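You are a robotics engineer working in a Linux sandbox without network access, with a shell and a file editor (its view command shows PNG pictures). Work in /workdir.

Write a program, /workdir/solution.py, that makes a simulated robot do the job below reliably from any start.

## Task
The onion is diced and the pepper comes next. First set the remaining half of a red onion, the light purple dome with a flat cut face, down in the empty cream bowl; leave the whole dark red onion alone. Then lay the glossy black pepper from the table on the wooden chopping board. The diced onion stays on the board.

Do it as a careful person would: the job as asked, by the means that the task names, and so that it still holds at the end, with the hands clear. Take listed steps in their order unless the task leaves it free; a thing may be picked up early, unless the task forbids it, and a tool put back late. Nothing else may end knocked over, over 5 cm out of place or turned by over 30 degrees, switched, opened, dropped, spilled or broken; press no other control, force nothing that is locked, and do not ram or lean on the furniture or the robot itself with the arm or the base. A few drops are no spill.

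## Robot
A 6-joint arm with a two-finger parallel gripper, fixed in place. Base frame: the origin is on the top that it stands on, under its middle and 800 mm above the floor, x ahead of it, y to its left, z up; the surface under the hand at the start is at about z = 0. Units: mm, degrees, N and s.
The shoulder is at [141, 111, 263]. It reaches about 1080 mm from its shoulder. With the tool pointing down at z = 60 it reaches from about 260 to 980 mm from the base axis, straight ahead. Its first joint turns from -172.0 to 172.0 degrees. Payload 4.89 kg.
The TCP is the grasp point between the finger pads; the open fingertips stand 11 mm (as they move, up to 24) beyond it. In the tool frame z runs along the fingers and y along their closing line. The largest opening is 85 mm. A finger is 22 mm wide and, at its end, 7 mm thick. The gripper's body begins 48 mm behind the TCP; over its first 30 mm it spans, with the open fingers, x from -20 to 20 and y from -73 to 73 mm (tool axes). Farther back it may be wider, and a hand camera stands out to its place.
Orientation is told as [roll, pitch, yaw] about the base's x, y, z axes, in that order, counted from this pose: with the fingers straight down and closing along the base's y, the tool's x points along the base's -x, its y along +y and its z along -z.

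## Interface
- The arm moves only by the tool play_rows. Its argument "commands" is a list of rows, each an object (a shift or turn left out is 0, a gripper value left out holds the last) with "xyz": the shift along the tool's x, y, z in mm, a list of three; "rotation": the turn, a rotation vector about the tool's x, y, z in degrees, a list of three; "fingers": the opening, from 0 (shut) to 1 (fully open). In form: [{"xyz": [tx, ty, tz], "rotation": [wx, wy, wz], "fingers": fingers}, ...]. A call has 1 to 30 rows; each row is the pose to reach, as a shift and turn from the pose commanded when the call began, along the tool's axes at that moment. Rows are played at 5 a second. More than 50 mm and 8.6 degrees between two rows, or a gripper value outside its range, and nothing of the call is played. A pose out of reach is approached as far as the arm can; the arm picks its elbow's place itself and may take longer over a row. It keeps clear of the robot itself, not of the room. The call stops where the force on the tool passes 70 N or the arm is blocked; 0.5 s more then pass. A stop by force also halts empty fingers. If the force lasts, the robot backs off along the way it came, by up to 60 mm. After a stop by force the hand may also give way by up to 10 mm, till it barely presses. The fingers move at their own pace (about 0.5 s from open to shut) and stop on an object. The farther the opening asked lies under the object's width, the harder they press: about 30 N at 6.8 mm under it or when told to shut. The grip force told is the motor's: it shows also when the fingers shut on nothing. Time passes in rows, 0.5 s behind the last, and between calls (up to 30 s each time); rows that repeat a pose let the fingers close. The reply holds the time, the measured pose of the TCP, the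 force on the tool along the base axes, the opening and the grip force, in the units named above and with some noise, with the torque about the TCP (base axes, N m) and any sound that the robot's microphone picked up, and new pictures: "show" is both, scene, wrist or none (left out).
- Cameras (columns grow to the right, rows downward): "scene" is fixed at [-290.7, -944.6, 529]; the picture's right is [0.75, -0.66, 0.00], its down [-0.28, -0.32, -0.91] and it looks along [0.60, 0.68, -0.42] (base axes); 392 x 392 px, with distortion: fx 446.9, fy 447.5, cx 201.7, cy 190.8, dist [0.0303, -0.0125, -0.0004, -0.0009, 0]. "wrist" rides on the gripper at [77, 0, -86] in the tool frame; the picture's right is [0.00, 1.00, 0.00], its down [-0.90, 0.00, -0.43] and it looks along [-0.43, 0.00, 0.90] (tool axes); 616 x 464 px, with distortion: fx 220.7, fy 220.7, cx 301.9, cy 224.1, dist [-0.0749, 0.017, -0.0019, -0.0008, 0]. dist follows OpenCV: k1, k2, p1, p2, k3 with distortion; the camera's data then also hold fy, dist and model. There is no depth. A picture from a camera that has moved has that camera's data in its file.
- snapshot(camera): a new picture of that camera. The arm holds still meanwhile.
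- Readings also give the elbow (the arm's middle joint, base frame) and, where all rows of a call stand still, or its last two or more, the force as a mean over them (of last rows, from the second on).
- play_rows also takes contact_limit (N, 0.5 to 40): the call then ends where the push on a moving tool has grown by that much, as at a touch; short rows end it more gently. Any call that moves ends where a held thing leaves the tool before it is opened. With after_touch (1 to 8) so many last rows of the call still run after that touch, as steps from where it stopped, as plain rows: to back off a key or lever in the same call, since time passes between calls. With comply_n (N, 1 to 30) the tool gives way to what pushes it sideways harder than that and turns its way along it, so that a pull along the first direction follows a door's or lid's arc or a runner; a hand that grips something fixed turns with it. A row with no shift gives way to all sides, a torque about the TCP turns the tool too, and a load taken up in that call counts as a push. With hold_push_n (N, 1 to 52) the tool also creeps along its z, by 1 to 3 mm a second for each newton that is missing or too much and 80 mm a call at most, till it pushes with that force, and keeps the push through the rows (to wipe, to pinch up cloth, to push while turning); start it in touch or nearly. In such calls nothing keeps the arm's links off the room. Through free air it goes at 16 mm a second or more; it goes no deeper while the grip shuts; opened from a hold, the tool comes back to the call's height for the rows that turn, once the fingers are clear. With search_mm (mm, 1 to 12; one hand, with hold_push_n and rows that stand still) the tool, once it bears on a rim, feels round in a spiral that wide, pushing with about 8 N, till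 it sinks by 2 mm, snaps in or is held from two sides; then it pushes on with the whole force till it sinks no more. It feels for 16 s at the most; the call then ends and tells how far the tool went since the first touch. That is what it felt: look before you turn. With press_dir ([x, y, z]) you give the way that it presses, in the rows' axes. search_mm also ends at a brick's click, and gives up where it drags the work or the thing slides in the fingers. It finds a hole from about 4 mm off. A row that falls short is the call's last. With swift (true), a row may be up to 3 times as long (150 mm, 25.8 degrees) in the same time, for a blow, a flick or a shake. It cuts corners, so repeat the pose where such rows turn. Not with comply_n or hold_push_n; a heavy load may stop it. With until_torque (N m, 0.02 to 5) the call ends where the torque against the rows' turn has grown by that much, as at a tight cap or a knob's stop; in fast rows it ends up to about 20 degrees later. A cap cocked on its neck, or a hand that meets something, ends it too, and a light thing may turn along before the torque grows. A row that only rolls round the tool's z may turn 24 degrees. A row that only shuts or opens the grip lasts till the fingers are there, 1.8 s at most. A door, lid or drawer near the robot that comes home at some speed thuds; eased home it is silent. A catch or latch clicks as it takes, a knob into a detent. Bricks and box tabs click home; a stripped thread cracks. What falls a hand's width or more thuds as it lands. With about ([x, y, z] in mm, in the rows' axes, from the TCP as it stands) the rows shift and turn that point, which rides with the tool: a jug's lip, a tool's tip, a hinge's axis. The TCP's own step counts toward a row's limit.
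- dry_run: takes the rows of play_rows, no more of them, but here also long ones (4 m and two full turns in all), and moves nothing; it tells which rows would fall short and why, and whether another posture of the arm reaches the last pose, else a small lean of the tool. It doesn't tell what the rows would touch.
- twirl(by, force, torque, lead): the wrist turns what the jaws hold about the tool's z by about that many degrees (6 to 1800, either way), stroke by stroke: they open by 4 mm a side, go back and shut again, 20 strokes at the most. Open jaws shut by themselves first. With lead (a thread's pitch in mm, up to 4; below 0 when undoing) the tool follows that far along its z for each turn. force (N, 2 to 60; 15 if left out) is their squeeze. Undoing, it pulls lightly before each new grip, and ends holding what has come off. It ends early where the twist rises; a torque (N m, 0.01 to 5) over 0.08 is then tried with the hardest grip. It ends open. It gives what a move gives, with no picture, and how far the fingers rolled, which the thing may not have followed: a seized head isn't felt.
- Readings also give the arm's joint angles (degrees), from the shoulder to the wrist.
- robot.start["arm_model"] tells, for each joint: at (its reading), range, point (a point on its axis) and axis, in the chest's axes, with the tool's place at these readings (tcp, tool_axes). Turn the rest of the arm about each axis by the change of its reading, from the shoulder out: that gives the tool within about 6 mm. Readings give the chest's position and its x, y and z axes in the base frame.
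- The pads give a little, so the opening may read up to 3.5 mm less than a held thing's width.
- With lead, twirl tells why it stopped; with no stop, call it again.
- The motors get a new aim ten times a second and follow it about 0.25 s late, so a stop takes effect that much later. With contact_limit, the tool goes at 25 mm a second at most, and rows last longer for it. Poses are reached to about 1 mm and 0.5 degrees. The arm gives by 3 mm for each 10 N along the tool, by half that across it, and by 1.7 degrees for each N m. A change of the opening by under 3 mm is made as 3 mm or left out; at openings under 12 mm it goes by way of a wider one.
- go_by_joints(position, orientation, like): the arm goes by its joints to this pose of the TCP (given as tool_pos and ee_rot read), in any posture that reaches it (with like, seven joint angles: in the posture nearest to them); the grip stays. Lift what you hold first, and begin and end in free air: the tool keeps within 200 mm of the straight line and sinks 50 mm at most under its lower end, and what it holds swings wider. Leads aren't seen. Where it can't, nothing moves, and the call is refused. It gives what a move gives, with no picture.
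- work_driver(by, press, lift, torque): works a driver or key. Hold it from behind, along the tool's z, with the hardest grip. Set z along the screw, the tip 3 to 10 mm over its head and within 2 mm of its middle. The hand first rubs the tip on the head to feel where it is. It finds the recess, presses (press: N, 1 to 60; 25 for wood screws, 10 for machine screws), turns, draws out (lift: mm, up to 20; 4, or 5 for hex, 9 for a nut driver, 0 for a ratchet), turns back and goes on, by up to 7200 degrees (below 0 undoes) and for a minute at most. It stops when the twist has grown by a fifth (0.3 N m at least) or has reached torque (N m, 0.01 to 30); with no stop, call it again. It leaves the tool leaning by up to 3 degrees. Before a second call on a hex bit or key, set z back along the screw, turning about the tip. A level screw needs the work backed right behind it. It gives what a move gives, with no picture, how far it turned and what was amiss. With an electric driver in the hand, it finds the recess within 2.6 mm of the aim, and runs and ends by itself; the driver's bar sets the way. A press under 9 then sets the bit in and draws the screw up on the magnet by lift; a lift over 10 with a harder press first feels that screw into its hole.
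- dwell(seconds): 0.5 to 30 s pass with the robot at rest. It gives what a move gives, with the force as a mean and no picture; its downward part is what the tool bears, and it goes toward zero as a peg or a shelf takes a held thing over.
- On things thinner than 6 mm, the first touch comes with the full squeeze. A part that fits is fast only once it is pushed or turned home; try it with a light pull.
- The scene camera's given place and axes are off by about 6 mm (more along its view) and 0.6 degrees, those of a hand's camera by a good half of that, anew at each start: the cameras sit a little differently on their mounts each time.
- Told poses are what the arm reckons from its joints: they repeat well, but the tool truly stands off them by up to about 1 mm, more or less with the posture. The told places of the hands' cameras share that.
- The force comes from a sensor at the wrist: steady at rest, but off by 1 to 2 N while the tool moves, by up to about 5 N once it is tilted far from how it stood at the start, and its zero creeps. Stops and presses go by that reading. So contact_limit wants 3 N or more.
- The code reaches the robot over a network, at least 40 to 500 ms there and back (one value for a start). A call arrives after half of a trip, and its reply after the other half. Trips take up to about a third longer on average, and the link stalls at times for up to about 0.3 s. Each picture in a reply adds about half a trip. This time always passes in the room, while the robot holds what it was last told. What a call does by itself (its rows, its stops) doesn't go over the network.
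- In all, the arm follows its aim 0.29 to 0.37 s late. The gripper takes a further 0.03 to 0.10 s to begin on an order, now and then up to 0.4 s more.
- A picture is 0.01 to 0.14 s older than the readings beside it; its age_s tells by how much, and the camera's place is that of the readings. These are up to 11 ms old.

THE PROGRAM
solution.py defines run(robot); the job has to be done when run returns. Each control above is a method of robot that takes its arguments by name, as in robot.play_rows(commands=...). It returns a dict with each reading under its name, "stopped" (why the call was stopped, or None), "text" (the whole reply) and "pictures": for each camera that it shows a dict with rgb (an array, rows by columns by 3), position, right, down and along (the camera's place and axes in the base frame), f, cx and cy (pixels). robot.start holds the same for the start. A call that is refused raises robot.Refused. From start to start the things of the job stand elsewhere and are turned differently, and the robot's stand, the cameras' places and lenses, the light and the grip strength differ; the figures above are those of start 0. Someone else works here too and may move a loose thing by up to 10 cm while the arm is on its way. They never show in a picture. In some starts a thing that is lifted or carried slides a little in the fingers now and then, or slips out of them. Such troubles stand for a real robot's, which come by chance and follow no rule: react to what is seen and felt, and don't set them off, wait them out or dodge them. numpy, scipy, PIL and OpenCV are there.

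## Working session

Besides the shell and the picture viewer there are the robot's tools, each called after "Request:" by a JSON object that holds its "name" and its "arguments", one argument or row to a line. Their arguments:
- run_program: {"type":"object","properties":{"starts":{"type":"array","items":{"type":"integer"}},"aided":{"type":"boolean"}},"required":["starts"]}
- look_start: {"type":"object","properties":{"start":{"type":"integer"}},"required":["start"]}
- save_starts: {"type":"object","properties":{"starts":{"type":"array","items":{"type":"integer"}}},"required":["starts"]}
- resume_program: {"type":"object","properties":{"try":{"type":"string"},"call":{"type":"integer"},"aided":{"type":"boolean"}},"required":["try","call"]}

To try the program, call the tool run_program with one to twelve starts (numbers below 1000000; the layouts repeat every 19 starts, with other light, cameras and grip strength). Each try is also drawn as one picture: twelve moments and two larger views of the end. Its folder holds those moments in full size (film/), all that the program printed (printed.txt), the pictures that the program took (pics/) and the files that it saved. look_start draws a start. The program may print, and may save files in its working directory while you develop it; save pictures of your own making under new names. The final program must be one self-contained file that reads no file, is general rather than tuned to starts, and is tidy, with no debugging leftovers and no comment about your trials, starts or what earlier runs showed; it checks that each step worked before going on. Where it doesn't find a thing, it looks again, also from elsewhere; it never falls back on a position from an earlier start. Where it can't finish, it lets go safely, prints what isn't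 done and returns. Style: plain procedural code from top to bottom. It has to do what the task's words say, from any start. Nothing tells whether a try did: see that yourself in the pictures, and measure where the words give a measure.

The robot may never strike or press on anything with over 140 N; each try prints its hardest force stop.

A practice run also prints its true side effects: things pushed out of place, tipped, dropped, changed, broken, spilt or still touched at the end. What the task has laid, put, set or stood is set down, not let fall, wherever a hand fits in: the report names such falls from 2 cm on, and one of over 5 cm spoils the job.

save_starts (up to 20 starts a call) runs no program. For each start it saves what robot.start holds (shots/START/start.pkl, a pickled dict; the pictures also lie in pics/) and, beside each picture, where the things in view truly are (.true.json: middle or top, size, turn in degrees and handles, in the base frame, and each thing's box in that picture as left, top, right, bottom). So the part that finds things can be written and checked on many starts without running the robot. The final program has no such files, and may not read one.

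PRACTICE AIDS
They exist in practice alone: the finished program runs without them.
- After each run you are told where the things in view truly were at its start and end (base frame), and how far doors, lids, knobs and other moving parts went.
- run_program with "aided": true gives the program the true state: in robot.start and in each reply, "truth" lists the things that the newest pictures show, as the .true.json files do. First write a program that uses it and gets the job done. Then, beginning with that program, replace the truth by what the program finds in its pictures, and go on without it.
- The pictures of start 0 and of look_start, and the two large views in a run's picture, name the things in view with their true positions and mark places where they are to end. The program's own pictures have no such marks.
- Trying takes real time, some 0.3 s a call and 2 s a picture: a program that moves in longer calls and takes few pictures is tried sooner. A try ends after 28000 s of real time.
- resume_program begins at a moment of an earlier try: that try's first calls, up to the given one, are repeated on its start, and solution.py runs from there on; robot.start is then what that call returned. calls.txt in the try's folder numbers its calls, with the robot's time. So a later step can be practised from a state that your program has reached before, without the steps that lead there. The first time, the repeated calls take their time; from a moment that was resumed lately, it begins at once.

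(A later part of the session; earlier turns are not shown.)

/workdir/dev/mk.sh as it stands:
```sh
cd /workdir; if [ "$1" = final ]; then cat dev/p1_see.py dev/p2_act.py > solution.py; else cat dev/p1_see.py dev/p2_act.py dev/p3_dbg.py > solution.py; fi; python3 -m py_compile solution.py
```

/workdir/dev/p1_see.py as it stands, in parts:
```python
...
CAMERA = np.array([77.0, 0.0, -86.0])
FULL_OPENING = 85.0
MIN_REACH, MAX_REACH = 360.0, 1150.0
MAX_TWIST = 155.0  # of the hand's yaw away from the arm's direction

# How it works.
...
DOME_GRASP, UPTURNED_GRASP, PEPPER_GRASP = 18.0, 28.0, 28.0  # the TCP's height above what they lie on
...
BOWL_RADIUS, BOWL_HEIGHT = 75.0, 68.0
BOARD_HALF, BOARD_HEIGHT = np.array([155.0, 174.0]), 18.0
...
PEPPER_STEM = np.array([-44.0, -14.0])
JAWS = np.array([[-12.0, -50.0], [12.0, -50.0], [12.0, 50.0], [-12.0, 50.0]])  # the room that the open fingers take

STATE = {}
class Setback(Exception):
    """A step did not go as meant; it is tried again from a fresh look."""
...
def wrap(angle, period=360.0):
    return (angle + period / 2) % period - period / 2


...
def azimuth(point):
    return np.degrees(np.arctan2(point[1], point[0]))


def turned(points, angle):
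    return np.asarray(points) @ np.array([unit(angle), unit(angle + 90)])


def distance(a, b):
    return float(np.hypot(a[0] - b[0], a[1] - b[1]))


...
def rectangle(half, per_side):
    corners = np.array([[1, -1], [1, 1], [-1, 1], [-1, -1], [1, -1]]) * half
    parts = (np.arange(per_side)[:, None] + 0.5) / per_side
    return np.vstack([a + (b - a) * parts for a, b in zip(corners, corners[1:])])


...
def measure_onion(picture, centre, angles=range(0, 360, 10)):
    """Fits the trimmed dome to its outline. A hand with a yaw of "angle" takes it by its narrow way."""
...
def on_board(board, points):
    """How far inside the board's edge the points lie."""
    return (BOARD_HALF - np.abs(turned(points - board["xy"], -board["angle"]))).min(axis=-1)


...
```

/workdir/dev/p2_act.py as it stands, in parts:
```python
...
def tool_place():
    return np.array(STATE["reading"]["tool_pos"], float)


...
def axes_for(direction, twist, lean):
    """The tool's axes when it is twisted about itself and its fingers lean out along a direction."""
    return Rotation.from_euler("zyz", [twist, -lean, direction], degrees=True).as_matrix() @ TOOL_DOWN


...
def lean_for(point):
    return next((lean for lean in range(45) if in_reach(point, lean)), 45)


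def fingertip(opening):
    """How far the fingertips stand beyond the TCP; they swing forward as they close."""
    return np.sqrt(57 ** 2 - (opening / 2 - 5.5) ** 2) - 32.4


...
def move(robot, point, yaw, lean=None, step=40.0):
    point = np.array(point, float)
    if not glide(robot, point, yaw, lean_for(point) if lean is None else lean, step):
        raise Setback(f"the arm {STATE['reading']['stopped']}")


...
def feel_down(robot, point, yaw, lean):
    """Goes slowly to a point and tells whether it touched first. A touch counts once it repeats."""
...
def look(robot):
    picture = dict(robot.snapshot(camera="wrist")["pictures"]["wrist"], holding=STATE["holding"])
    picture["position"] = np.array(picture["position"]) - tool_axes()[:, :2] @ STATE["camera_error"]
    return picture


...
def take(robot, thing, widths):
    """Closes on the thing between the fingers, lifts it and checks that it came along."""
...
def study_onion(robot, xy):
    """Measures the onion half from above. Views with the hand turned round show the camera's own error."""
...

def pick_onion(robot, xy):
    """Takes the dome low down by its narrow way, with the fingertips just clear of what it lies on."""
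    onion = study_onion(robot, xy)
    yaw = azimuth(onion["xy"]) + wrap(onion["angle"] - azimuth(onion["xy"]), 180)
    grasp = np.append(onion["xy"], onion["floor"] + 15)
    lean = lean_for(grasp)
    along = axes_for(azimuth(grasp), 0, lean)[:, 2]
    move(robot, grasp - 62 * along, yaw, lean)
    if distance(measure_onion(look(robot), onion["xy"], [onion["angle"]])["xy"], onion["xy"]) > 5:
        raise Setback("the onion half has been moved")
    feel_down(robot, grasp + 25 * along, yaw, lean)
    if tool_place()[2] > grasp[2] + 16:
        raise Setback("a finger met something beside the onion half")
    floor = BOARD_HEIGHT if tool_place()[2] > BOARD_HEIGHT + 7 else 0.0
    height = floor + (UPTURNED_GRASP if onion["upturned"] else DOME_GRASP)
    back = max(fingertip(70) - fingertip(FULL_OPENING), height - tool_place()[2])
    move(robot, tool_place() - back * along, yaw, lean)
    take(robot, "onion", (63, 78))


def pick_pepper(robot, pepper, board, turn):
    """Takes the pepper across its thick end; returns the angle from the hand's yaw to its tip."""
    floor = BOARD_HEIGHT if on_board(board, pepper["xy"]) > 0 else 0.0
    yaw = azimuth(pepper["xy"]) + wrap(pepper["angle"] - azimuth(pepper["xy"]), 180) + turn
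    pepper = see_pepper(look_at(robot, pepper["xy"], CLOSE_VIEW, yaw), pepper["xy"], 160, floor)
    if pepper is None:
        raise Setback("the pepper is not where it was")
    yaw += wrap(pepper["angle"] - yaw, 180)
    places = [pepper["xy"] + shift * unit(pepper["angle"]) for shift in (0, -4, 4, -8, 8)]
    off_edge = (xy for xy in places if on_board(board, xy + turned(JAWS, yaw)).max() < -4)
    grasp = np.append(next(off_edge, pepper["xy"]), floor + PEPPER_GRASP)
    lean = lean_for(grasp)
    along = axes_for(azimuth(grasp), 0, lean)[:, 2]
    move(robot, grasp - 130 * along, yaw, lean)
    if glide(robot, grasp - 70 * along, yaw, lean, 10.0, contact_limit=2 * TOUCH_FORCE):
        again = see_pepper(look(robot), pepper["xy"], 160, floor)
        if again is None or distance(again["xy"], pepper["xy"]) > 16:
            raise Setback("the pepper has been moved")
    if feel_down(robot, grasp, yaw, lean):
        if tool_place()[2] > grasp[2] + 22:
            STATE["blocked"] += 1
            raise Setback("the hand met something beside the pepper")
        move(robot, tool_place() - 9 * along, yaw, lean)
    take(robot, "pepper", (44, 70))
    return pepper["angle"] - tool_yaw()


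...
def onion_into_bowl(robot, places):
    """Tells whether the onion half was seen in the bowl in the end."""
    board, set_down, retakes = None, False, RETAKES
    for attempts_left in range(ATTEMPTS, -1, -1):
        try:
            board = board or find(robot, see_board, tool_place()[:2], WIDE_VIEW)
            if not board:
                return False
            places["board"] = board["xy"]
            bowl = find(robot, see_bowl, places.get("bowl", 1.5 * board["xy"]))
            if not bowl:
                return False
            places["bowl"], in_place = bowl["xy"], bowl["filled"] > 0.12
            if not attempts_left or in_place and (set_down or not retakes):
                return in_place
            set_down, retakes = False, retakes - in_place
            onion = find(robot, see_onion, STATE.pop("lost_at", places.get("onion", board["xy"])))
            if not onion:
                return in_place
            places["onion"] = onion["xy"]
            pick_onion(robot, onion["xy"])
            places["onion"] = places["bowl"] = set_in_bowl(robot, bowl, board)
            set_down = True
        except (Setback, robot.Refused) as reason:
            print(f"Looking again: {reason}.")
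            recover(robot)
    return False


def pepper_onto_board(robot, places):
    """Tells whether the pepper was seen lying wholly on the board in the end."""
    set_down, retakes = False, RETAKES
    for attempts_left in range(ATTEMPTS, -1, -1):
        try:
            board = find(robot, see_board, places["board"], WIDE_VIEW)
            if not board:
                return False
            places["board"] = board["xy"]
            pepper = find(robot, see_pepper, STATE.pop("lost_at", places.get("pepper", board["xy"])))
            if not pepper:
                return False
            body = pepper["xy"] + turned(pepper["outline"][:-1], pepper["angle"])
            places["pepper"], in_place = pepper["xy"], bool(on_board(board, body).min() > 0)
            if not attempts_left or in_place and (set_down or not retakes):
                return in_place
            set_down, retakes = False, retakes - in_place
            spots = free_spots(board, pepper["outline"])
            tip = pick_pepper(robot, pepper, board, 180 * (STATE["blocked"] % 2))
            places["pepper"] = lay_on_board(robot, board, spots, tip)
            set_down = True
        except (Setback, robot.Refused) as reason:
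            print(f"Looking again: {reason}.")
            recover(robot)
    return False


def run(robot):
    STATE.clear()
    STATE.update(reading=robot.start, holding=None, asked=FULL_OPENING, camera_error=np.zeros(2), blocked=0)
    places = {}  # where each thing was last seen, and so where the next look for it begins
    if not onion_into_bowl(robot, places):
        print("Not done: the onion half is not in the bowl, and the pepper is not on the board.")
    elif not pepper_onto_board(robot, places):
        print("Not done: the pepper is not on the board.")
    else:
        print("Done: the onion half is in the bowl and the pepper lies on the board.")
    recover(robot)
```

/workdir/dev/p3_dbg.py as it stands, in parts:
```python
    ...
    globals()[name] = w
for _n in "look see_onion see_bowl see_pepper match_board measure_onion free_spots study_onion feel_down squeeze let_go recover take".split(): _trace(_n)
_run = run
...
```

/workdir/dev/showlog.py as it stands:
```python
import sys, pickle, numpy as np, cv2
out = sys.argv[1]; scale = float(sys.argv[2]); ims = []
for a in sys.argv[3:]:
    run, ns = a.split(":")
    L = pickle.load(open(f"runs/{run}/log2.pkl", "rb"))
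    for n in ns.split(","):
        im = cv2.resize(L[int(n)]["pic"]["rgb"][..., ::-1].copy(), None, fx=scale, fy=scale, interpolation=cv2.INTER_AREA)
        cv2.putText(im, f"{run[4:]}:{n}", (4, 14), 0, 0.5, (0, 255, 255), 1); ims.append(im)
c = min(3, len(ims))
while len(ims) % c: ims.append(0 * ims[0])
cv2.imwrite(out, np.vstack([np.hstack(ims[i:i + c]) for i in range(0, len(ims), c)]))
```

Request:
{"name": "run_program", "arguments": {
  "starts": [60,61,62,63,64,65,66,67,68,69]
}}

```text
start 60: the program ran to its end; ended at 133 s after 88 calls; force stops 0; side effects: none; picture: runs/019_start60/film.png
truly, at the start (base frame, mm): onion half middle [448.0, -399.0, 38.0], turned 131.0 degrees; cereal bowl middle [907.0, -227.0, 34.0], turned -58.0 degrees; poblano pepper middle [451.0, -769.0, 25.0], turned -68.0 degrees; chopping board top [509.0, -356.0, 18.0], turned -180.0 degrees; onion piece middle [469.0, -263.0, 23.0], turned -180.0 degrees; onion piece middle [513.0, -265.0, 30.0], turned -177.0 degrees; onion piece middle [472.0, -267.0, 23.0], turned -180.0 degrees; onion piece middle [508.0, -260.0, 22.0], turned 180.0 degrees; onion piece middle [517.0, -279.0, 33.0], turned 179.0 degrees; onion piece middle [542.0, -246.0, 23.0], turned -180.0 degrees; onion piece middle [475.0, -273.0, 23.0], turned -180.0 degrees; onion piece middle [525.0, -271.0, 29.0], turned -179.0 degrees; onion piece middle [489.0, -290.0, 32.0], turned 179.0 degrees; onion piece middle [546.0, -248.0, 23.0], turned -180.0 degrees; onion piece middle [477.0, -278.0, 23.0], turned -180.0 degrees; onion piece middle [507.0, -286.0, 32.0], turned -172.0 degrees
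truly, at the end (base frame, mm): onion half middle [908.0, -224.0, 38.0], turned -112.0 degrees; cereal bowl middle [907.0, -227.0, 34.0], turned -58.0 degrees; poblano pepper middle [414.0, -402.0, 43.0], turned -54.0 degrees; chopping board top [509.0, -356.0, 18.0], turned 180.0 degrees; onion piece middle [503.0, -421.0, 28.0], turned 179.0 degrees; onion piece middle [503.0, -397.0, 29.0], turned -180.0 degrees; onion piece middle [519.0, -423.0, 29.0], turned 178.0 degrees; onion piece middle [493.0, -437.0, 21.0], turned -180.0 degrees; onion piece middle [514.0, -401.0, 31.0], turned 157.0 degrees; onion piece middle [502.0, -402.0, 27.0], turned 180.0 degrees; onion piece middle [497.0, -417.0, 21.0], turned 179.0 degrees; onion piece middle [510.0, -429.0, 22.0], turned 180.0 degrees; onion piece middle [508.0, -384.0, 31.0], turned -180.0 degrees; onion piece middle [517.0, -411.0, 27.0], turned 179.0 degrees; onion piece middle [499.0, -412.0, 21.0], turned 180.0 degrees; onion piece middle [511.0, -441.0, 21.0], turned 180.0 degrees
truly, parts that move: kitchen scale tare button slides from 0 (shut) to 2 (open) mm: -0 at the start, -0 to -0 on the way, -0 at the end
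Done: the onion half is in the bowl and the pepper lies on the board.

start 61: the program ran to its end; ended at 159 s after 91 calls; force stops 0; side effects: none; picture: runs/019_start61/film.png
truly, at the start (base frame, mm): onion half middle [448.0, -399.0, 38.0], turned 131.0 degrees; cereal bowl middle [728.0, -40.0, 34.0], turned -164.0 degrees; poblano pepper middle [349.0, -541.0, 26.0], turned -179.0 degrees; chopping board top [509.0, -356.0, 18.0], turned -180.0 degrees; onion piece middle [462.0, -328.0, 31.0], turned 179.0 degrees; onion piece middle [482.0, -311.0, 30.0], turned -175.0 degrees; celery stick middle [167.0, -368.0, 38.0], turned 178.0 degrees; onion piece middle [489.0, -290.0, 32.0], turned 179.0 degrees; onion piece middle [466.0, -318.0, 22.0], turned -180.0 degrees; onion piece middle [469.0, -263.0, 23.0], turned -180.0 degrees; onion piece middle [457.0, -344.0, 21.0], turned -180.0 degrees; onion piece middle [472.0, -267.0, 23.0], turned -180.0 degrees; onion piece middle [475.0, -273.0, 23.0], turned -180.0 degrees; onion piece middle [477.0, -278.0, 23.0], turned -180.0 degrees; onion piece middle [480.0, -284.0, 23.0], turned -180.0 degrees; onion piece middle [506.0, -310.0, 36.0], turned 178.0 degrees
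truly, at the end (base frame, mm): onion half middle [732.0, -39.0, 37.0], turned -97.0 degrees; cereal bowl middle [728.0, -40.0, 34.0], turned -163.0 degrees; poblano pepper middle [420.0, -424.0, 43.0], turned 96.0 degrees; chopping board top [509.0, -356.0, 18.0], turned -180.0 degrees; onion piece middle [503.0, -421.0, 28.0], turned 179.0 degrees; onion piece middle [503.0, -397.0, 29.0], turned -180.0 degrees; onion piece middle [493.0, -437.0, 21.0], turned -180.0 degrees; onion piece middle [519.0, -423.0, 29.0], turned 178.0 degrees; onion piece middle [514.0, -401.0, 31.0], turned 157.0 degrees; onion piece middle [502.0, -402.0, 27.0], turned 180.0 degrees; onion piece middle [497.0, -417.0, 21.0], turned 180.0 degrees; onion piece middle [508.0, -384.0, 31.0], turned -180.0 degrees; onion piece middle [510.0, -429.0, 22.0], turned 180.0 degrees; onion piece middle [517.0, -411.0, 27.0], turned 179.0 degrees; onion piece middle [499.0, -412.0, 21.0], turned 180.0 degrees; onion piece middle [511.0, -441.0, 21.0], turned -180.0 degrees
Done: the onion half is in the bowl and the pepper lies on the board.

start 62: the program ran to its end; ended at 194 s after 114 calls; force stops 0; side effects: none; picture: runs/019_start62/film.png
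truly, at the start (base frame, mm): onion half middle [548.0, -349.0, 38.0], turned 131.0 degrees; cereal bowl middle [1006.0, -125.0, 34.0], turned 115.0 degrees; poblano pepper middle [409.0, -547.0, 25.0], turned -170.0 degrees; chopping board top [609.0, -306.0, 18.0], turned -180.0 degrees; onion piece middle [569.0, -213.0, 23.0], turned -180.0 degrees; onion piece middle [575.0, -223.0, 23.0], turned -180.0 degrees; onion piece middle [577.0, -228.0, 23.0], turned -180.0 degrees; onion piece middle [589.0, -240.0, 32.0], turned 179.0 degrees; onion piece middle [613.0, -215.0, 30.0], turned -177.0 degrees; onion piece middle [580.0, -234.0, 23.0], turned -180.0 degrees; onion piece middle [617.0, -229.0, 33.0], turned 179.0 degrees; onion piece middle [607.0, -236.0, 32.0], turned -172.0 degrees; onion piece middle [582.0, -261.0, 30.0], turned -175.0 degrees; onion piece middle [562.0, -278.0, 31.0], turned 179.0 degrees; onion piece middle [625.0, -221.0, 29.0], turned -179.0 degrees; onion piece middle [606.0, -260.0, 36.0], turned 178.0 degrees
truly, at the end (base frame, mm): onion half middle [1011.0, -124.0, 37.0], turned -99.0 degrees; cereal bowl middle [1006.0, -125.0, 34.0], turned 115.0 degrees; poblano pepper middle [521.0, -371.0, 43.0], turned 105.0 degrees; chopping board top [609.0, -306.0, 18.0], turned -180.0 degrees; onion piece middle [603.0, -371.0, 28.0], turned 178.0 degrees; onion piece middle [603.0, -347.0, 29.0], turned -180.0 degrees; onion piece middle [614.0, -351.0, 31.0], turned 157.0 degrees; onion piece middle [619.0, -373.0, 29.0], turned 178.0 degrees; onion piece middle [602.0, -352.0, 27.0], turned 180.0 degrees; onion piece middle [593.0, -386.0, 21.0], turned 180.0 degrees; onion piece middle [608.0, -334.0, 31.0], turned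 180.0 degrees; onion piece middle [597.0, -366.0, 21.0], turned 179.0 degrees; onion piece middle [617.0, -361.0, 27.0], turned 178.0 degrees; onion piece middle [610.0, -379.0, 22.0], turned 180.0 degrees; onion piece middle [595.0, -323.0, 31.0], turned 179.0 degrees; onion piece middle [599.0, -361.0, 21.0], turned 180.0 degrees
truly, parts that move: kitchen scale tare button slides from 0 (shut) to 2 (open) mm: -0 at the start, -0 to -0 on the way, -0 at the end
Looking again: the onion slipped out of the fingers.
Done: the onion half is in the bowl and the pepper lies on the board.

start 63: the program ran to its end; ended at 140 s after 90 calls; force stops 0; side effects: none; picture: runs/019_start63/film.png
truly, at the start (base frame, mm): onion half middle [498.0, -450.0, 38.0], turned 131.0 degrees; cereal bowl middle [992.0, -294.0, 34.0], turned -154.0 degrees; poblano pepper middle [398.0, -591.0, 26.0], turned -179.0 degrees; chopping board top [559.0, -406.0, 18.0], turned 180.0 degrees; onion piece middle [567.0, -330.0, 33.0], turned 179.0 degrees; onion piece middle [562.0, -315.0, 30.0], turned -177.0 degrees; onion piece middle [557.0, -337.0, 32.0], turned -172.0 degrees; onion piece middle [539.0, -340.0, 32.0], turned 179.0 degrees; onion piece middle [575.0, -321.0, 29.0], turned -179.0 degrees; onion piece middle [556.0, -361.0, 36.0], turned 178.0 degrees; onion piece middle [573.0, -337.0, 30.0], turned -171.0 degrees; onion piece middle [586.0, -331.0, 30.0], turned -179.0 degrees; onion piece middle [574.0, -359.0, 36.0], turned 178.0 degrees; onion piece middle [592.0, -296.0, 23.0], turned 180.0 degrees; onion piece middle [519.0, -313.0, 23.0], turned 180.0 degrees; onion piece middle [522.0, -317.0, 23.0], turned 180.0 degrees
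truly, at the end (base frame, mm): onion half middle [998.0, -293.0, 37.0], turned -109.0 degrees; cereal bowl middle [992.0, -294.0, 34.0], turned -154.0 degrees; poblano pepper middle [467.0, -474.0, 43.0], turned 95.0 degrees; chopping board top [559.0, -406.0, 18.0], turned 180.0 degrees; onion piece middle [553.0, -471.0, 28.0], turned 178.0 degrees; onion piece middle [543.0, -487.0, 21.0], turned 180.0 degrees; onion piece middle [553.0, -447.0, 29.0], turned 179.0 degrees; onion piece middle [568.0, -473.0, 29.0], turned 178.0 degrees; onion piece middle [564.0, -451.0, 31.0], turned 156.0 degrees; onion piece middle [553.0, -452.0, 27.0], turned 178.0 degrees; onion piece middle [547.0, -466.0, 21.0], turned 177.0 degrees; onion piece middle [560.0, -479.0, 22.0], turned 180.0 degrees; onion piece middle [558.0, -434.0, 31.0], turned 180.0 degrees; onion piece middle [567.0, -461.0, 27.0], turned 178.0 degrees; onion piece middle [549.0, -461.0, 21.0], turned 177.0 degrees; onion piece middle [561.0, -491.0, 21.0], turned 180.0 degrees
truly, parts that move: kitchen scale tare button slides from 0 (shut) to 2 (open) mm: -0 at the start, -0 to -0 on the way, -0 at the end
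Done: the onion half is in the bowl and the pepper lies on the board.

start 64: the program ran to its end; ended at 156 s after 91 calls; force stops 0; side effects: none; picture: runs/019_start64/film.png
truly, at the start (base frame, mm): onion half middle [448.0, -449.0, 38.0], turned 131.0 degrees; cereal bowl middle [780.0, 0.0, 34.0], turned -33.0 degrees; poblano pepper middle [349.0, -591.0, 26.0], turned -179.0 degrees; chopping board top [509.0, -406.0, 18.0], turned -180.0 degrees; onion piece middle [469.0, -313.0, 23.0], turned -180.0 degrees; onion piece middle [458.0, -338.0, 22.0], turned -180.0 degrees; onion piece middle [462.0, -378.0, 31.0], turned 179.0 degrees; onion piece middle [489.0, -340.0, 32.0], turned 179.0 degrees; onion piece middle [472.0, -317.0, 23.0], turned -180.0 degrees; onion piece middle [475.0, -323.0, 23.0], turned -180.0 degrees; onion piece middle [477.0, -328.0, 23.0], turned -180.0 degrees; onion piece middle [482.0, -361.0, 30.0], turned -175.0 degrees; onion piece middle [480.0, -334.0, 23.0], turned -180.0 degrees; onion piece middle [466.0, -368.0, 22.0], turned -180.0 degrees; onion piece middle [506.0, -360.0, 36.0], turned 178.0 degrees; onion piece middle [507.0, -336.0, 32.0], turned -172.0 degrees
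truly, at the end (base frame, mm): onion half middle [783.0, 2.0, 37.0], turned -97.0 degrees; cereal bowl middle [780.0, 0.0, 34.0], turned -33.0 degrees; poblano pepper middle [418.0, -474.0, 43.0], turned 96.0 degrees; chopping board top [509.0, -406.0, 18.0], turned 180.0 degrees; onion piece middle [503.0, -471.0, 28.0], turned 179.0 degrees; onion piece middle [493.0, -487.0, 21.0], turned -180.0 degrees; onion piece middle [503.0, -447.0, 29.0], turned -180.0 degrees; onion piece middle [519.0, -473.0, 29.0], turned 178.0 degrees; onion piece middle [514.0, -451.0, 31.0], turned 157.0 degrees; onion piece middle [502.0, -452.0, 27.0], turned 180.0 degrees; onion piece middle [497.0, -467.0, 21.0], turned 180.0 degrees; onion piece middle [510.0, -479.0, 22.0], turned 180.0 degrees; onion piece middle [508.0, -434.0, 31.0], turned -180.0 degrees; onion piece middle [499.0, -462.0, 21.0], turned 180.0 degrees; onion piece middle [517.0, -461.0, 27.0], turned 179.0 degrees; onion piece middle [511.0, -491.0, 21.0], turned 180.0 degrees
Done: the onion half is in the bowl and the pepper lies on the board.

start 65: the program ran to its end; ended at 194 s after 109 calls; force stops 0; side effects: none; picture: runs/019_start65/film.png
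truly, at the start (base frame, mm): onion half middle [448.0, -449.0, 38.0], turned 131.0 degrees; cereal bowl middle [727.0, -10.0, 34.0], turned 29.0 degrees; poblano pepper middle [274.0, -683.0, 25.0], turned 80.0 degrees; chopping board top [509.0, -406.0, 18.0], turned -180.0 degrees; enamel bowl middle [156.0, -421.0, 49.0], turned -180.0 degrees; celery stick middle [167.0, -418.0, 38.0], turned 178.0 degrees; celery stick middle [153.0, -466.0, 8.0], turned -179.0 degrees; celery stick middle [148.0, -438.0, 8.0], turned 179.0 degrees; celery stick middle [156.0, -370.0, 8.0], turned 178.0 degrees; measuring jug middle [30.0, -760.0, 73.0], turned 20.0 degrees; casserole lid middle [-220.0, -520.0, 135.0], turned -100.0 degrees; paper towel middle [361.0, -750.0, 2.0], its own corners [[392.0, -597.0, 0.0], [222.0, -818.0, 1.0], [331.0, -902.0, 10.0], [502.0, -683.0, 0.0]], 100% lying open; dutch oven middle [-220.0, -520.0, 56.0], turned -100.0 degrees; onion piece middle [457.0, -394.0, 21.0], turned -180.0 degrees; onion piece middle [451.0, -369.0, 27.0], turned -178.0 degrees; onion piece middle [462.0, -378.0, 31.0], turned 179.0 degrees
truly, at the end (base frame, mm): onion half middle [730.0, -8.0, 37.0], turned -91.0 degrees; cereal bowl middle [727.0, -10.0, 34.0], turned 29.0 degrees; poblano pepper middle [417.0, -469.0, 43.0], turned 92.0 degrees; chopping board top [509.0, -406.0, 18.0], turned -180.0 degrees; onion piece middle [503.0, -471.0, 28.0], turned 179.0 degrees; onion piece middle [503.0, -447.0, 29.0], turned -180.0 degrees; onion piece middle [493.0, -487.0, 21.0], turned -180.0 degrees; onion piece middle [514.0, -451.0, 31.0], turned 157.0 degrees; onion piece middle [519.0, -473.0, 29.0], turned 178.0 degrees; onion piece middle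 [502.0, -452.0, 27.0], turned 180.0 degrees; onion piece middle [497.0, -467.0, 21.0], turned 180.0 degrees; onion piece middle [508.0, -434.0, 31.0], turned -180.0 degrees; onion piece middle [510.0, -479.0, 22.0], turned 180.0 degrees; onion piece middle [499.0, -462.0, 21.0], turned 180.0 degrees; onion piece middle [517.0, -461.0, 27.0], turned 179.0 degrees; onion piece middle [496.0, -423.0, 31.0], turned 179.0 degrees
Done: the onion half is in the bowl and the pepper lies on the board.

start 66: the program ran to its end; ended at 213 s after 110 calls; force stops 0; side effects: none; picture: runs/019_start66/film.png
truly, at the start (base frame, mm): onion half middle [498.0, -399.0, 38.0], turned 131.0 degrees; cereal bowl middle [909.0, 6.0, 34.0], turned 174.0 degrees; poblano pepper middle [321.0, -588.0, 25.0], turned 173.0 degrees; chopping board top [559.0, -356.0, 18.0], turned -180.0 degrees; onion piece middle [614.0, -230.0, 20.0], turned 125.0 degrees; onion piece middle [592.0, -246.0, 23.0], turned -180.0 degrees; onion piece middle [577.0, -257.0, 27.0], turned 180.0 degrees; onion piece middle [619.0, -240.0, 20.0], turned -41.0 degrees; onion piece middle [596.0, -248.0, 23.0], turned -180.0 degrees; onion piece middle [600.0, -253.0, 23.0], turned -180.0 degrees; onion piece middle [637.0, -246.0, 19.0], turned 139.0 degrees; onion piece middle [563.0, -265.0, 30.0], turned -177.0 degrees; onion piece middle [603.0, -258.0, 23.0], turned -180.0 degrees; onion piece middle [575.0, -271.0, 29.0], turned -179.0 degrees; onion piece middle [567.0, -279.0, 33.0], turned 179.0 degrees; onion piece middle [606.0, -263.0, 23.0], turned -180.0 degrees
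truly, at the end (base frame, mm): onion half middle [910.0, 8.0, 37.0], turned -98.0 degrees; cereal bowl middle [909.0, 6.0, 34.0], turned 175.0 degrees; poblano pepper middle [472.0, -412.0, 43.0], turned 99.0 degrees; chopping board top [559.0, -356.0, 18.0], turned -180.0 degrees; onion piece middle [553.0, -421.0, 28.0], turned 179.0 degrees; onion piece middle [553.0, -397.0, 29.0], turned -180.0 degrees; onion piece middle [564.0, -401.0, 31.0], turned 157.0 degrees; onion piece middle [552.0, -402.0, 27.0], turned 180.0 degrees; onion piece middle [569.0, -423.0, 29.0], turned 178.0 degrees; onion piece middle [543.0, -436.0, 21.0], turned -180.0 degrees; onion piece middle [558.0, -384.0, 31.0], turned -180.0 degrees; onion piece middle [546.0, -373.0, 31.0], turned 179.0 degrees; onion piece middle [547.0, -417.0, 21.0], turned 180.0 degrees; onion piece middle [567.0, -411.0, 27.0], turned 179.0 degrees; onion piece middle [549.0, -412.0, 21.0], turned 180.0 degrees; onion piece middle [560.0, -429.0, 22.0], turned 180.0 degrees
truly, parts that move: kitchen scale tare button slides from 0 (shut) to 2 (open) mm: -0 at the start, -0 to -0 on the way, -0 at the end
Looking again: the onion half has been moved.
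Done: the onion half is in the bowl and the pepper lies on the board.

start 67: the program ran to its end; ended at 447 s after 306 calls; force stops 0; side effects: onion half was dropped, not set down; picture: runs/019_start67/film.png
truly, at the start (base frame, mm): onion half middle [635.0, -1.0, 38.0], turned 176.0 degrees; cereal bowl middle [786.0, 450.0, 34.0], turned -32.0 degrees; poblano pepper middle [665.0, -172.0, 26.0], turned -134.0 degrees; chopping board top [647.0, 73.0, 18.0], turned -135.0 degrees; enamel bowl middle [408.0, -188.0, 49.0], turned -135.0 degrees; celery stick middle [414.0, -177.0, 38.0], turned -137.0 degrees; celery stick middle [438.0, -221.0, 8.0], turned -134.0 degrees; celery stick middle [414.0, -205.0, 8.0], turned -136.0 degrees; measuring jug middle [559.0, -516.0, 73.0], turned 65.0 degrees; celery stick middle [372.0, -152.0, 8.0], turned -137.0 degrees; casserole lid middle [212.0, -523.0, 135.0], turned -55.0 degrees
truly, at the end (base frame, mm): onion half middle [705.0, 352.0, 20.0], turned -142.0 degrees; cereal bowl middle [796.0, 463.0, 34.0], turned -28.0 degrees; poblano pepper middle [665.0, -172.0, 26.0], turned -134.0 degrees; chopping board top [647.0, 73.0, 18.0], turned -135.0 degrees; wooden spoon middle [834.0, 750.0, 8.0], turned -135.0 degrees; kitchen scale tare button middle [964.0, 718.0, 19.0], slid to -0.0 (shut 0.0, open 2.0); kitchen scale middle [1064.0, 697.0, 9.0], turned -135.0 degrees; silicone spatula middle [764.0, 820.0, 7.0], turned -135.0 degrees; onion piece middle [713.0, 127.0, 23.0], turned -135.0 degrees; onion piece middle [748.0, 119.0, 21.0], turned -135.0 degrees; onion piece middle [700.0, 120.0, 31.0], turned -135.0 degrees; red towel middle [1003.0, 140.0, 7.0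], its own corners [[802.0, 134.0, 3.0], [801.0, 196.0, 4.0], [1008.0, -53.0, 3.0], [1048.0, -80.0, 5.0]], 53% lying open
truly, parts that move: kitchen scale tare button slides from 0 (shut) to 2 (open) mm: -0 at the start, -0 to -0 on the way, -0 at the end
Looking again: the onion half has been moved.
Looking again: the onion slipped out of the fingers.
Looking again: the onion slipped out of the fingers.
Looking again: a finger met something beside the onion half.
Looking again: a finger met something beside the onion half.
Looking again: a finger met something beside the onion half.
Looking again: a finger met something beside the onion half.
Looking again: a finger met something beside the onion half.
Looking again: a finger met something beside the onion half.
Looking again: the fingers did not get a good hold of the onion.
Looking again: a finger met something beside the onion half.
Looking again: a finger met something beside the onion half.
Looking again: the fingers did not get a good hold of the onion.
Looking again: a finger met something beside the onion half.
Not done: the onion half is not in the bowl, and the pepper is not on the board.

start 68: the program ran to its end; ended at 140 s after 93 calls; force stops 0; side effects: none; picture: runs/019_start68/film.png
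truly, at the start (base frame, mm): onion half middle [548.0, -349.0, 38.0], turned 131.0 degrees; cereal bowl middle [849.0, 35.0, 34.0], turned -152.0 degrees; poblano pepper middle [362.0, -559.0, 25.0], turned 2.0 degrees; chopping board top [609.0, -306.0, 18.0], turned -180.0 degrees; paper towel middle [461.0, -650.0, 2.0], its own corners [[492.0, -497.0, 0.0], [322.0, -718.0, 1.0], [431.0, -802.0, 10.0], [602.0, -583.0, 0.0]], 100% lying open; celery stick middle [267.0, -318.0, 38.0], turned 178.0 degrees; enamel bowl middle [256.0, -321.0, 49.0], turned -180.0 degrees; celery stick middle [253.0, -366.0, 8.0], turned -179.0 degrees; measuring jug middle [130.0, -660.0, 73.0], turned 20.0 degrees; celery stick middle [248.0, -338.0, 8.0], turned 179.0 degrees; onion piece middle [593.0, -386.0, 21.0], turned -180.0 degrees; onion piece middle [603.0, -371.0, 28.0], turned 179.0 degrees; onion piece middle [617.0, -402.0, 21.0], turned -180.0 degrees; onion piece middle [597.0, -367.0, 21.0], turned 180.0 degrees; onion piece middle [610.0, -379.0, 22.0], turned 180.0 degrees; onion piece middle [618.0, -373.0, 29.0], turned 179.0 degrees
truly, at the end (base frame, mm): onion half middle [848.0, 33.0, 37.0], turned 92.0 degrees; cereal bowl middle [849.0, 35.0, 34.0], turned -152.0 degrees; poblano pepper middle [514.0, -367.0, 43.0], turned 97.0 degrees; chopping board top [609.0, -306.0, 18.0], turned -180.0 degrees; onion piece middle [603.0, -371.0, 28.0], turned 179.0 degrees; onion piece middle [603.0, -347.0, 29.0], turned -180.0 degrees; onion piece middle [614.0, -351.0, 31.0], turned 157.0 degrees; onion piece middle [602.0, -352.0, 27.0], turned 180.0 degrees; onion piece middle [619.0, -373.0, 29.0], turned 178.0 degrees; onion piece middle [593.0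, -387.0, 21.0], turned -180.0 degrees; onion piece middle [608.0, -334.0, 31.0], turned -180.0 degrees; onion piece middle [596.0, -323.0, 31.0], turned 179.0 degrees; onion piece middle [597.0, -367.0, 21.0], turned 180.0 degrees; onion piece middle [617.0, -361.0, 27.0], turned 179.0 degrees; onion piece middle [599.0, -362.0, 21.0], turned 180.0 degrees; onion piece middle [610.0, -379.0, 22.0], turned 180.0 degrees
Done: the onion half is in the bowl and the pepper lies on the board.

start 69: the program ran to its end; ended at 187 s after 121 calls; force stops 0; side effects: none; picture: runs/019_start69/film.png
truly, at the start (base frame, mm): onion half middle [448.0, -449.0, 38.0], turned 131.0 degrees; cereal bowl middle [793.0, -209.0, 34.0], turned 35.0 degrees; poblano pepper middle [349.0, -591.0, 26.0], turned -179.0 degrees; chopping board top [509.0, -406.0, 18.0], turned -180.0 degrees; enamel bowl middle [156.0, -421.0, 49.0], turned -180.0 degrees; celery stick middle [167.0, -418.0, 38.0], turned 178.0 degrees; celery stick middle [153.0, -466.0, 8.0], turned -179.0 degrees; celery stick middle [148.0, -438.0, 8.0], turned 179.0 degrees; celery stick middle [156.0, -370.0, 8.0], turned 178.0 degrees; measuring jug middle [30.0, -760.0, 73.0], turned 20.0 degrees
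truly, at the end (base frame, mm): onion half middle [792.0, -208.0, 37.0], turned -105.0 degrees; cereal bowl middle [793.0, -209.0, 34.0], turned 35.0 degrees; poblano pepper middle [420.0, -470.0, 43.0], turned 96.0 degrees; chopping board top [509.0, -406.0, 18.0], turned 180.0 degrees; onion piece middle [503.0, -471.0, 28.0], turned 179.0 degrees; onion piece middle [503.0, -447.0, 29.0], turned -180.0 degrees; onion piece middle [493.0, -487.0, 21.0], turned 180.0 degrees; onion piece middle [519.0, -473.0, 29.0], turned 178.0 degrees; onion piece middle [514.0, -451.0, 31.0], turned 157.0 degrees; onion piece middle [502.0, -452.0, 27.0], turned 180.0 degrees; onion piece middle [497.0, -467.0, 21.0], turned 180.0 degrees; onion piece middle [508.0, -434.0, 31.0], turned -180.0 degrees; onion piece middle [510.0, -479.0, 22.0], turned 180.0 degrees; onion piece middle [517.0, -461.0, 27.0], turned 179.0 degrees; onion piece middle [499.0, -462.0, 21.0], turned 180.0 degrees; onion piece middle [496.0, -423.0, 31.0], turned 179.0 degrees
Looking again: the onion slipped out of the fingers.
Done: the onion half is in the bowl and the pepper lies on the board.
```

```bash
cd /workdir; grep -E "^(feel_down|squeeze|take|study|let_go)|RAISED" runs/019_start67/trace.txt | cut -c1-135 | head -48; grep -E "^measure_onion" runs/019_start67/trace.txt | awk '{print $2}' | tr '\n' ' '
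```

```text
study_onion [[632.6 3.3]] -> {xy=[634.2 1.64] floor=19.1 angle=90 upturned=False} | t41 [635.5 82.8 133.7] w85.0 g0.1 F[0.10 -0.50 -0.5
study_onion [[656.6 -55.2]] -> {xy=[658.8 -56.9] floor=17.2 angle=100 upturned=False} | t68 [658.9 -133.9 132.6] w85.0 g0.0 F[0.30 -0.1
feel_down [[658.8 -56.9 7.2] -80.0 0] -> True | t76 [658.6 -56.6 28.4] w85.0 g0.2 F[-0.50 -0.20 0.90]
squeeze [63] -> True | t83 [658.7 -56.2 36.7] w75.2 g20.3 F[-1.50 0.70 6.8]
take [onion [63 78]] RAISED the onion slipped out of the fingers
study_onion [[663.0 -74.3]] -> {xy=[665.8 -77.9] floor=16.9 angle=100 upturned=False} | t110 [679.6 -153.0 131.6] w85.0 g0.1 F[0.20 0.0
feel_down [[665.8 -77.9 6.9] -80.0 0] -> True | t117 [665.4 -77.9 28.6] w85.0 g0.0 F[-0.50 0.00 0.90]
squeeze [63] -> True | t123 [665.2 -78.0 36.9] w72.8 g19.7 F[-0.10 -0.10 3.8]
squeeze [57] -> True | t125 [665.8 -77.5 133.7] w72.8 g19.3 F[0.00 0.00 -2.10]
take [onion [63 78]] -> None | t125 [665.8 -77.5 133.7] w72.8 g19.3 F[0.00 0.00 -2.10]
squeeze [58] -> True | t130 [477.0 -54.5 134.1] w69.3 g19.5 F[0.20 0.10 -2.00]
squeeze [58] -> True | t132 [415.0 238.6 134.2] w69.3 g15.1 F[0.30 -0.30 -1.80]
study_onion [[692.7 344.1]] -> {xy=[696.1 347.6] floor=1.96 angle=130 upturned=False} | t153 [744.9 288.4 117.2] w85.0 g0.0 F[-0.10 0.0
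feel_down [[696.1 347.6 -8.0] -50.0 0] -> True | t160 [696.2 347.0 36.8] w85.0 g0.1 F[0.10 -0.40 -0.70]
study_onion [[691.2 345.6]] -> {xy=[696.0 347.7] floor=2.07 angle=130 upturned=False} | t178 [746.2 288.5 116.9] w85.0 g0.1 F[0.40 0.30
feel_down [[696.0 347.7 -7.9] -50.0 0] -> True | t185 [696.4 348.0 35.6] w85.0 g0.2 F[0.30 -0.30 0.00]
study_onion [[692.7 345.6]] -> {xy=[695.9 347.6] floor=1.85 angle=130 upturned=False} | t204 [746.2 288.4 117.0] w85.0 g0.0 F[0.00 -0.2
feel_down [[695.9 347.6 -8.2] -50.0 0] -> True | t210 [696.1 346.8 34.9] w85.0 g0.1 F[-0.20 -0.40 0.30]
study_onion [[689.7 348.6]] -> {xy=[695.9 347.5] floor=1.58 angle=130 upturned=False} | t229 [745.6 288.8 116.9] w85.0 g0.0 F[-0.10 0.0
feel_down [[695.9 347.5 -8.4] -50.0 0] -> True | t236 [696.9 348.1 34.3] w85.0 g0.1 F[0.40 -0.40 -0.30]
study_onion [[691.2 345.6]] -> {xy=[696.0 347.5] floor=2.12 angle=130 upturned=False} | t254 [745.7 288.0 117.2] w85.0 g0.1 F[-0.20 -0.
feel_down [[696.0 347.5 -7.9] -50.0 0] -> True | t261 [696.6 347.9 34.3] w85.0 g0.0 F[0.40 0.00 -0.20]
study_onion [[694.2 344.1]] -> {xy=[696.0 347.5] floor=1.68 angle=130 upturned=False} | t280 [745.6 288.3 116.2] w85.0 g0.0 F[-0.10 -0.
feel_down [[696.0 347.5 -8.3] -50.0 0] -> True | t286 [696.5 347.4 32.9] w85.0 g0.0 F[-0.10 -0.30 -0.10]
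study_onion [[692.7 344.1]] -> {xy=[696.3 347.6] floor=2.04 angle=130 upturned=False} | t305 [744.9 288.6 116.7] w85.0 g0.1 F[0.50 -0.2
feel_down [[696.3 347.6 -8.0] -50.0 0] -> True | t312 [697.1 347.4 32.8] w85.0 g0.0 F[-0.10 -0.50 0.10]
squeeze [63] -> False | t321 [697.6 347.6 41.6] w61.9 g16.3 F[0.70 -1.40 8.0]
take [onion [63 78]] RAISED the fingers did not get a good hold of the onion
study_onion [[697.2 347.1]] -> {xy=[699.6 350.7] floor=2.47 angle=130 upturned=False} | t342 [749.3 291.2 118.3] w85.0 g0.0 F[0.00 0.50
feel_down [[699.6 350.7 -7.5] -50.0 0] -> True | t348 [699.7 350.7 34.3] w85.0 g0.0 F[-0.20 0.00 -0.20]
study_onion [[697.2 347.1]] -> {xy=[699.9 350.4] floor=1.89 angle=130 upturned=False} | t367 [749.0 291.8 117.4] w85.0 g0.1 F[0.00 -0.2
feel_down [[699.9 350.4 -8.1] -50.0 0] -> True | t374 [700.6 350.2 32.9] w85.0 g0.0 F[-0.10 -0.10 -0.10]
study_onion [[697.2 347.1]] -> {xy=[699.8 350.7] floor=2.33 angle=130 upturned=False} | t393 [748.7 291.2 117.2] w85.0 g0.1 F[0.10 0.00
feel_down [[699.8 350.7 -7.7] -50.0 0] -> True | t399 [700.4 350.7 32.7] w85.0 g0.1 F[-0.50 -0.30 -0.40]
squeeze [63] -> False | t408 [700.8 350.7 41.0] w62.3 g16.4 F[0.00 1.10 6.1]
take [onion [63 78]] RAISED the fingers did not get a good hold of the onion
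study_onion [[700.2 350.1]] -> {xy=[703.3 353.5] floor=2.55 angle=130 upturned=False} | t429 [752.6 294.5 117.1] w85.0 g0.1 F[-0.20 0.0
feel_down [[703.3 353.5 -7.5] -50.0 0] -> True | t436 [703.9 353.6 34.3] w85.0 g0.1 F[0.00 0.20 0.00]
[pic6 [pic7 [pic8 [pic9 [pic10 [pic15 [pic16 [pic17 [pic22 [pic23 [pic24 [pic29 [pic30 [pic31 [pic36 [pic37 [pic38 [pic43 [pic44 [pic45 [pic50 [pic51 [pic52 [pic57 [pic58 [pic59 [pic64 [pic65 [pic66 [pic71 [pic72 [pic73 [pic78 [pic79 [pic80 [pic85 [pic86 [pic87 [pic92 [pic93 [pic94 [pic99 [pic100 [pic101 
```

```bash
cd /workdir; python3 dev/showlog.py /tmp/a.png 0.8 019_start67:24,27,28,29,30,31; grep -n snapshot runs/019_start67/calls.txt | sed -n 26,33p
```

```text
88:88 141.0 s snapshot
90:90 143.2 s snapshot
92:92 145.5 s snapshot
94:94 147.8 s snapshot
96:96 149.4 s snapshot
98:98 153.3 s snapshot
100:100 155.5 s snapshot
106:106 165.8 s snapshot
```

View /tmp/a.png

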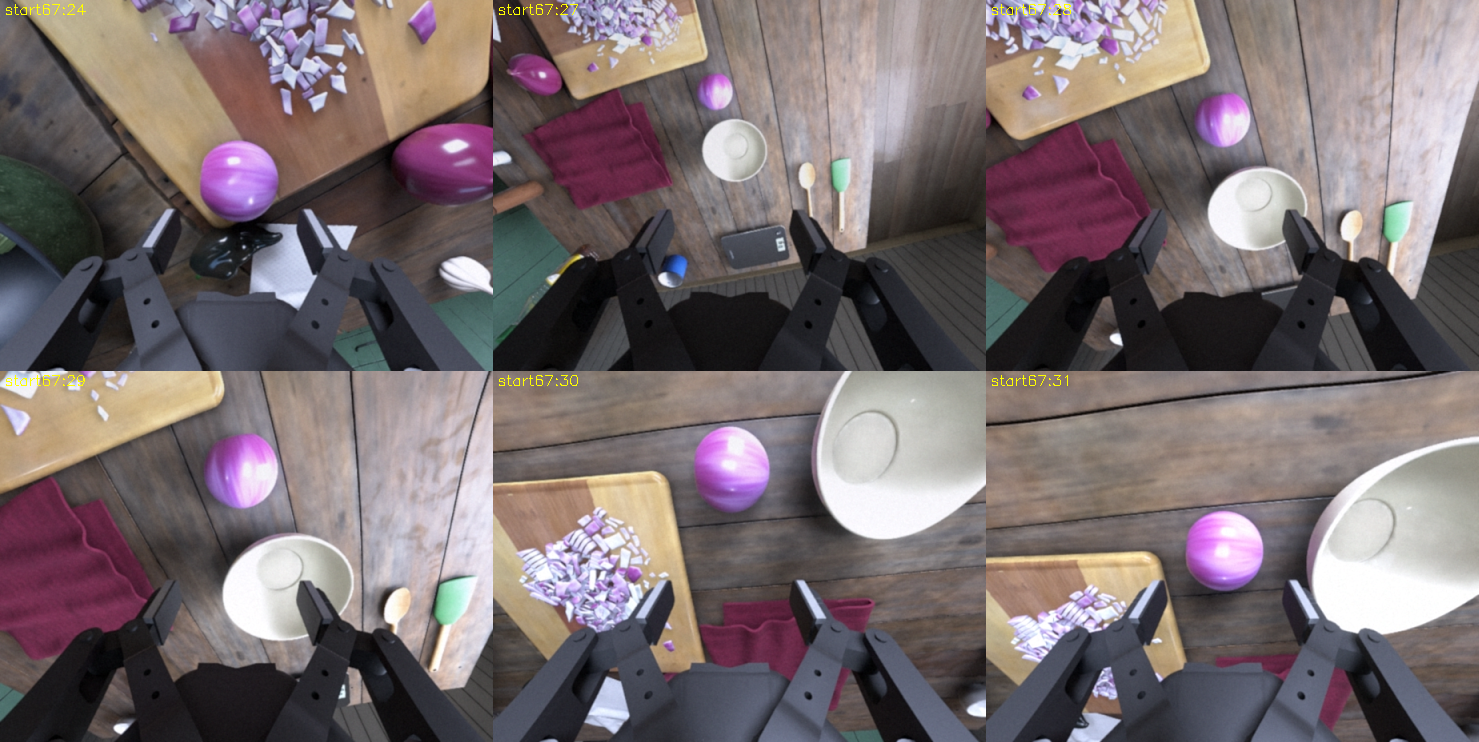

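```bash
cd /workdir; python3 - <<'EOF'
s = open("dev/p1_see.py").read()
s = s.replace('''JAWS = np.array([[-12.0, -50.0], [12.0, -50.0], [12.0, 50.0], [-12.0, 50.0]])  # the room that the open fingers take
''', '')
s = s.replace('''FULL_OPENING = 85.0
''', '''FULL_OPENING = 85.0
JAWS = np.array([[-12.0, -50.0], [12.0, -50.0], [12.0, 50.0], [-12.0, 50.0]])  # the room that the open fingers take
KNUCKLES_HALF = np.array([20.0, 73.0])
''')
open("dev/p1_see.py", "w").write(s)
s = open("dev/p2_act.py").read()
old = s[s.index("def pick_onion("):s.index("def pick_pepper(")]
new = '''def clear_turn(onion, board, bowl):
    """The least turn from the onion's narrow way that keeps the hand off the bowl and the board's edge."""
    xy, preferred = onion["xy"], (0, 40, -40, 0, 80)[STATE["blocked"]["onion"] % 5]

    def cost(turn):
        knuckles = xy + turned(rectangle(KNUCKLES_HALF, 20), onion["angle"] + turn)
        over_bowl = BOWL_RADIUS + 3 - np.linalg.norm(knuckles - bowl["xy"], axis=1).min()
        over_board = 3 + on_board(board, xy + turned(JAWS, onion["angle"] + turn)).max()
        return (max(over_bowl, 0) * (distance(xy, bowl["xy"]) > BOWL_RADIUS)
                + max(over_board, 0) * (on_board(board, xy) < -15) + 0.03 * abs(turn - preferred))

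    return min(range(-90, 90, 5), key=cost)


def pick_onion(robot, xy, board, bowl):
    """Takes the half low down, by its narrow way where there is room, after feeling what it lies on."""
    onion = study_onion(robot, xy)
    xy, turn = onion["xy"], clear_turn(onion, board, bowl)
    yaw = azimuth(xy) + wrap(onion["angle"] + turn - azimuth(xy), 180)
    width = 76 + min(abs(turn), 30) / 4
    grasp = np.append(xy, onion["floor"] + 15)
    lean = lean_for(grasp)
    along = axes_for(azimuth(grasp), 0, lean)[:, 2]
    move(robot, grasp - 62 * along, yaw, lean)
    if distance(measure_onion(look(robot), xy, [onion["angle"]])["xy"], xy) > 5:
        raise Setback("the onion half has been moved")
    feel_down(robot, grasp + 25 * along, yaw, lean)
    if tool_place()[2] > grasp[2] + (28 if onion["upturned"] else 14):
        STATE["blocked"]["onion"] += 1
        raise Setback("a finger met something beside the onion half")
    floor = BOARD_HEIGHT if on_board(board, xy) > 5 else 0.0
    height = floor + (UPTURNED_GRASP if onion["upturned"] else DOME_GRASP)
    back = max(fingertip(width - 6) - fingertip(FULL_OPENING), height - tool_place()[2])
    move(robot, tool_place() - back * along, yaw, lean)
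    take(robot, "onion", (63, width + 2))


'''
s = s.replace(old, new)
s = s.replace('''def pick_pepper(robot, pepper, board, turn):''', '''def pick_pepper(robot, pepper, board):''')
s = s.replace('''    yaw = azimuth(pepper["xy"]) + wrap(pepper["angle"] - azimuth(pepper["xy"]), 180) + turn
''', '''    yaw = azimuth(pepper["xy"]) + wrap(pepper["angle"] - azimuth(pepper["xy"]), 180)
    yaw += 180 * (STATE["blocked"]["pepper"] % 2)
''')
s = s.replace('''            STATE["blocked"] += 1
''', '''            STATE["blocked"]["pepper"] += 1
''')
s = s.replace('''pick_pepper(robot, pepper, board, 180 * (STATE["blocked"] % 2))''', '''pick_pepper(robot, pepper, board)''')
s = s.replace('''pick_onion(robot, onion["xy"])''', '''pick_onion(robot, onion["xy"], board, bowl)''')
s = s.replace('''camera_error=np.zeros(2), blocked=0)''', '''camera_error=np.zeros(2),
                 blocked={"onion": 0, "pepper": 0})''')
open("dev/p2_act.py", "w").write(s)
s = open("dev/p3_dbg.py").read()
s = s.replace("recover take", "recover take clear_turn")
open("dev/p3_dbg.py", "w").write(s)
EOF
sh dev/mk.sh; sed -n 84,88p runs/019_start67/calls.txt
```

```text
84 136.3 s play_rows
85 137.3 s play_rows
86 138.6 s play_rows
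87 140.8 s play_rows
88 141.0 s snapshot
```

Request:
{"name": "resume_program", "arguments": {
  "try": "019_start67",
  "call": 88
}}

```text
start 67: the program ran to its end; ended at 334 s after 124 calls; force stops 0; side effects: onion piece was pushed out of place; picture: runs/020_start67/film.png
truly, at the start (base frame, mm): onion half middle [635.0, -1.0, 38.0], turned 176.0 degrees; cereal bowl middle [786.0, 450.0, 34.0], turned -32.0 degrees; poblano pepper middle [665.0, -172.0, 26.0], turned -134.0 degrees; chopping board top [647.0, 73.0, 18.0], turned -135.0 degrees; enamel bowl middle [408.0, -188.0, 49.0], turned -135.0 degrees; celery stick middle [414.0, -177.0, 38.0], turned -137.0 degrees; celery stick middle [438.0, -221.0, 8.0], turned -134.0 degrees; celery stick middle [414.0, -205.0, 8.0], turned -136.0 degrees; measuring jug middle [559.0, -516.0, 73.0], turned 65.0 degrees; celery stick middle [372.0, -152.0, 8.0], turned -137.0 degrees; casserole lid middle [212.0, -523.0, 135.0], turned -55.0 degrees
truly, at the end (base frame, mm): onion half middle [784.0, 448.0, 37.0], turned 114.0 degrees; cereal bowl middle [786.0, 451.0, 34.0], turned -31.0 degrees; poblano pepper middle [633.0, -31.0, 43.0], turned 149.0 degrees; chopping board top [647.0, 74.0, 18.0], turned -135.0 degrees; onion piece middle [689.0, 23.0, 28.0], turned -136.0 degrees; onion piece middle [672.0, 40.0, 29.0], turned -135.0 degrees; onion piece middle [692.0, 5.0, 21.0], turned -135.0 degrees; onion piece middle [701.0, 33.0, 29.0], turned -137.0 degrees; onion piece middle [682.0, 45.0, 31.0], turned -158.0 degrees; onion piece middle [675.0, 36.0, 27.0], turned -135.0 degrees; onion piece middle [681.0, 21.0, 21.0], turned -135.0 degrees; onion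 piece middle [666.0, 53.0, 31.0], turned -136.0 degrees; onion piece middle [699.0, 22.0, 22.0], turned -135.0 degrees; onion piece middle [691.0, 40.0, 27.0], turned -138.0 degrees; onion piece middle [679.0, 27.0, 21.0], turned -135.0 degrees; onion piece middle [708.0, 14.0, 21.0], turned -135.0 degrees
truly, parts that move: kitchen scale tare button slides from 0 (shut) to 2 (open) mm: -0 at the start, -0 to -0 on the way, -0 at the end
Looking again: the onion slipped out of the fingers.
Done: the onion half is in the bowl and the pepper lies on the board.
```

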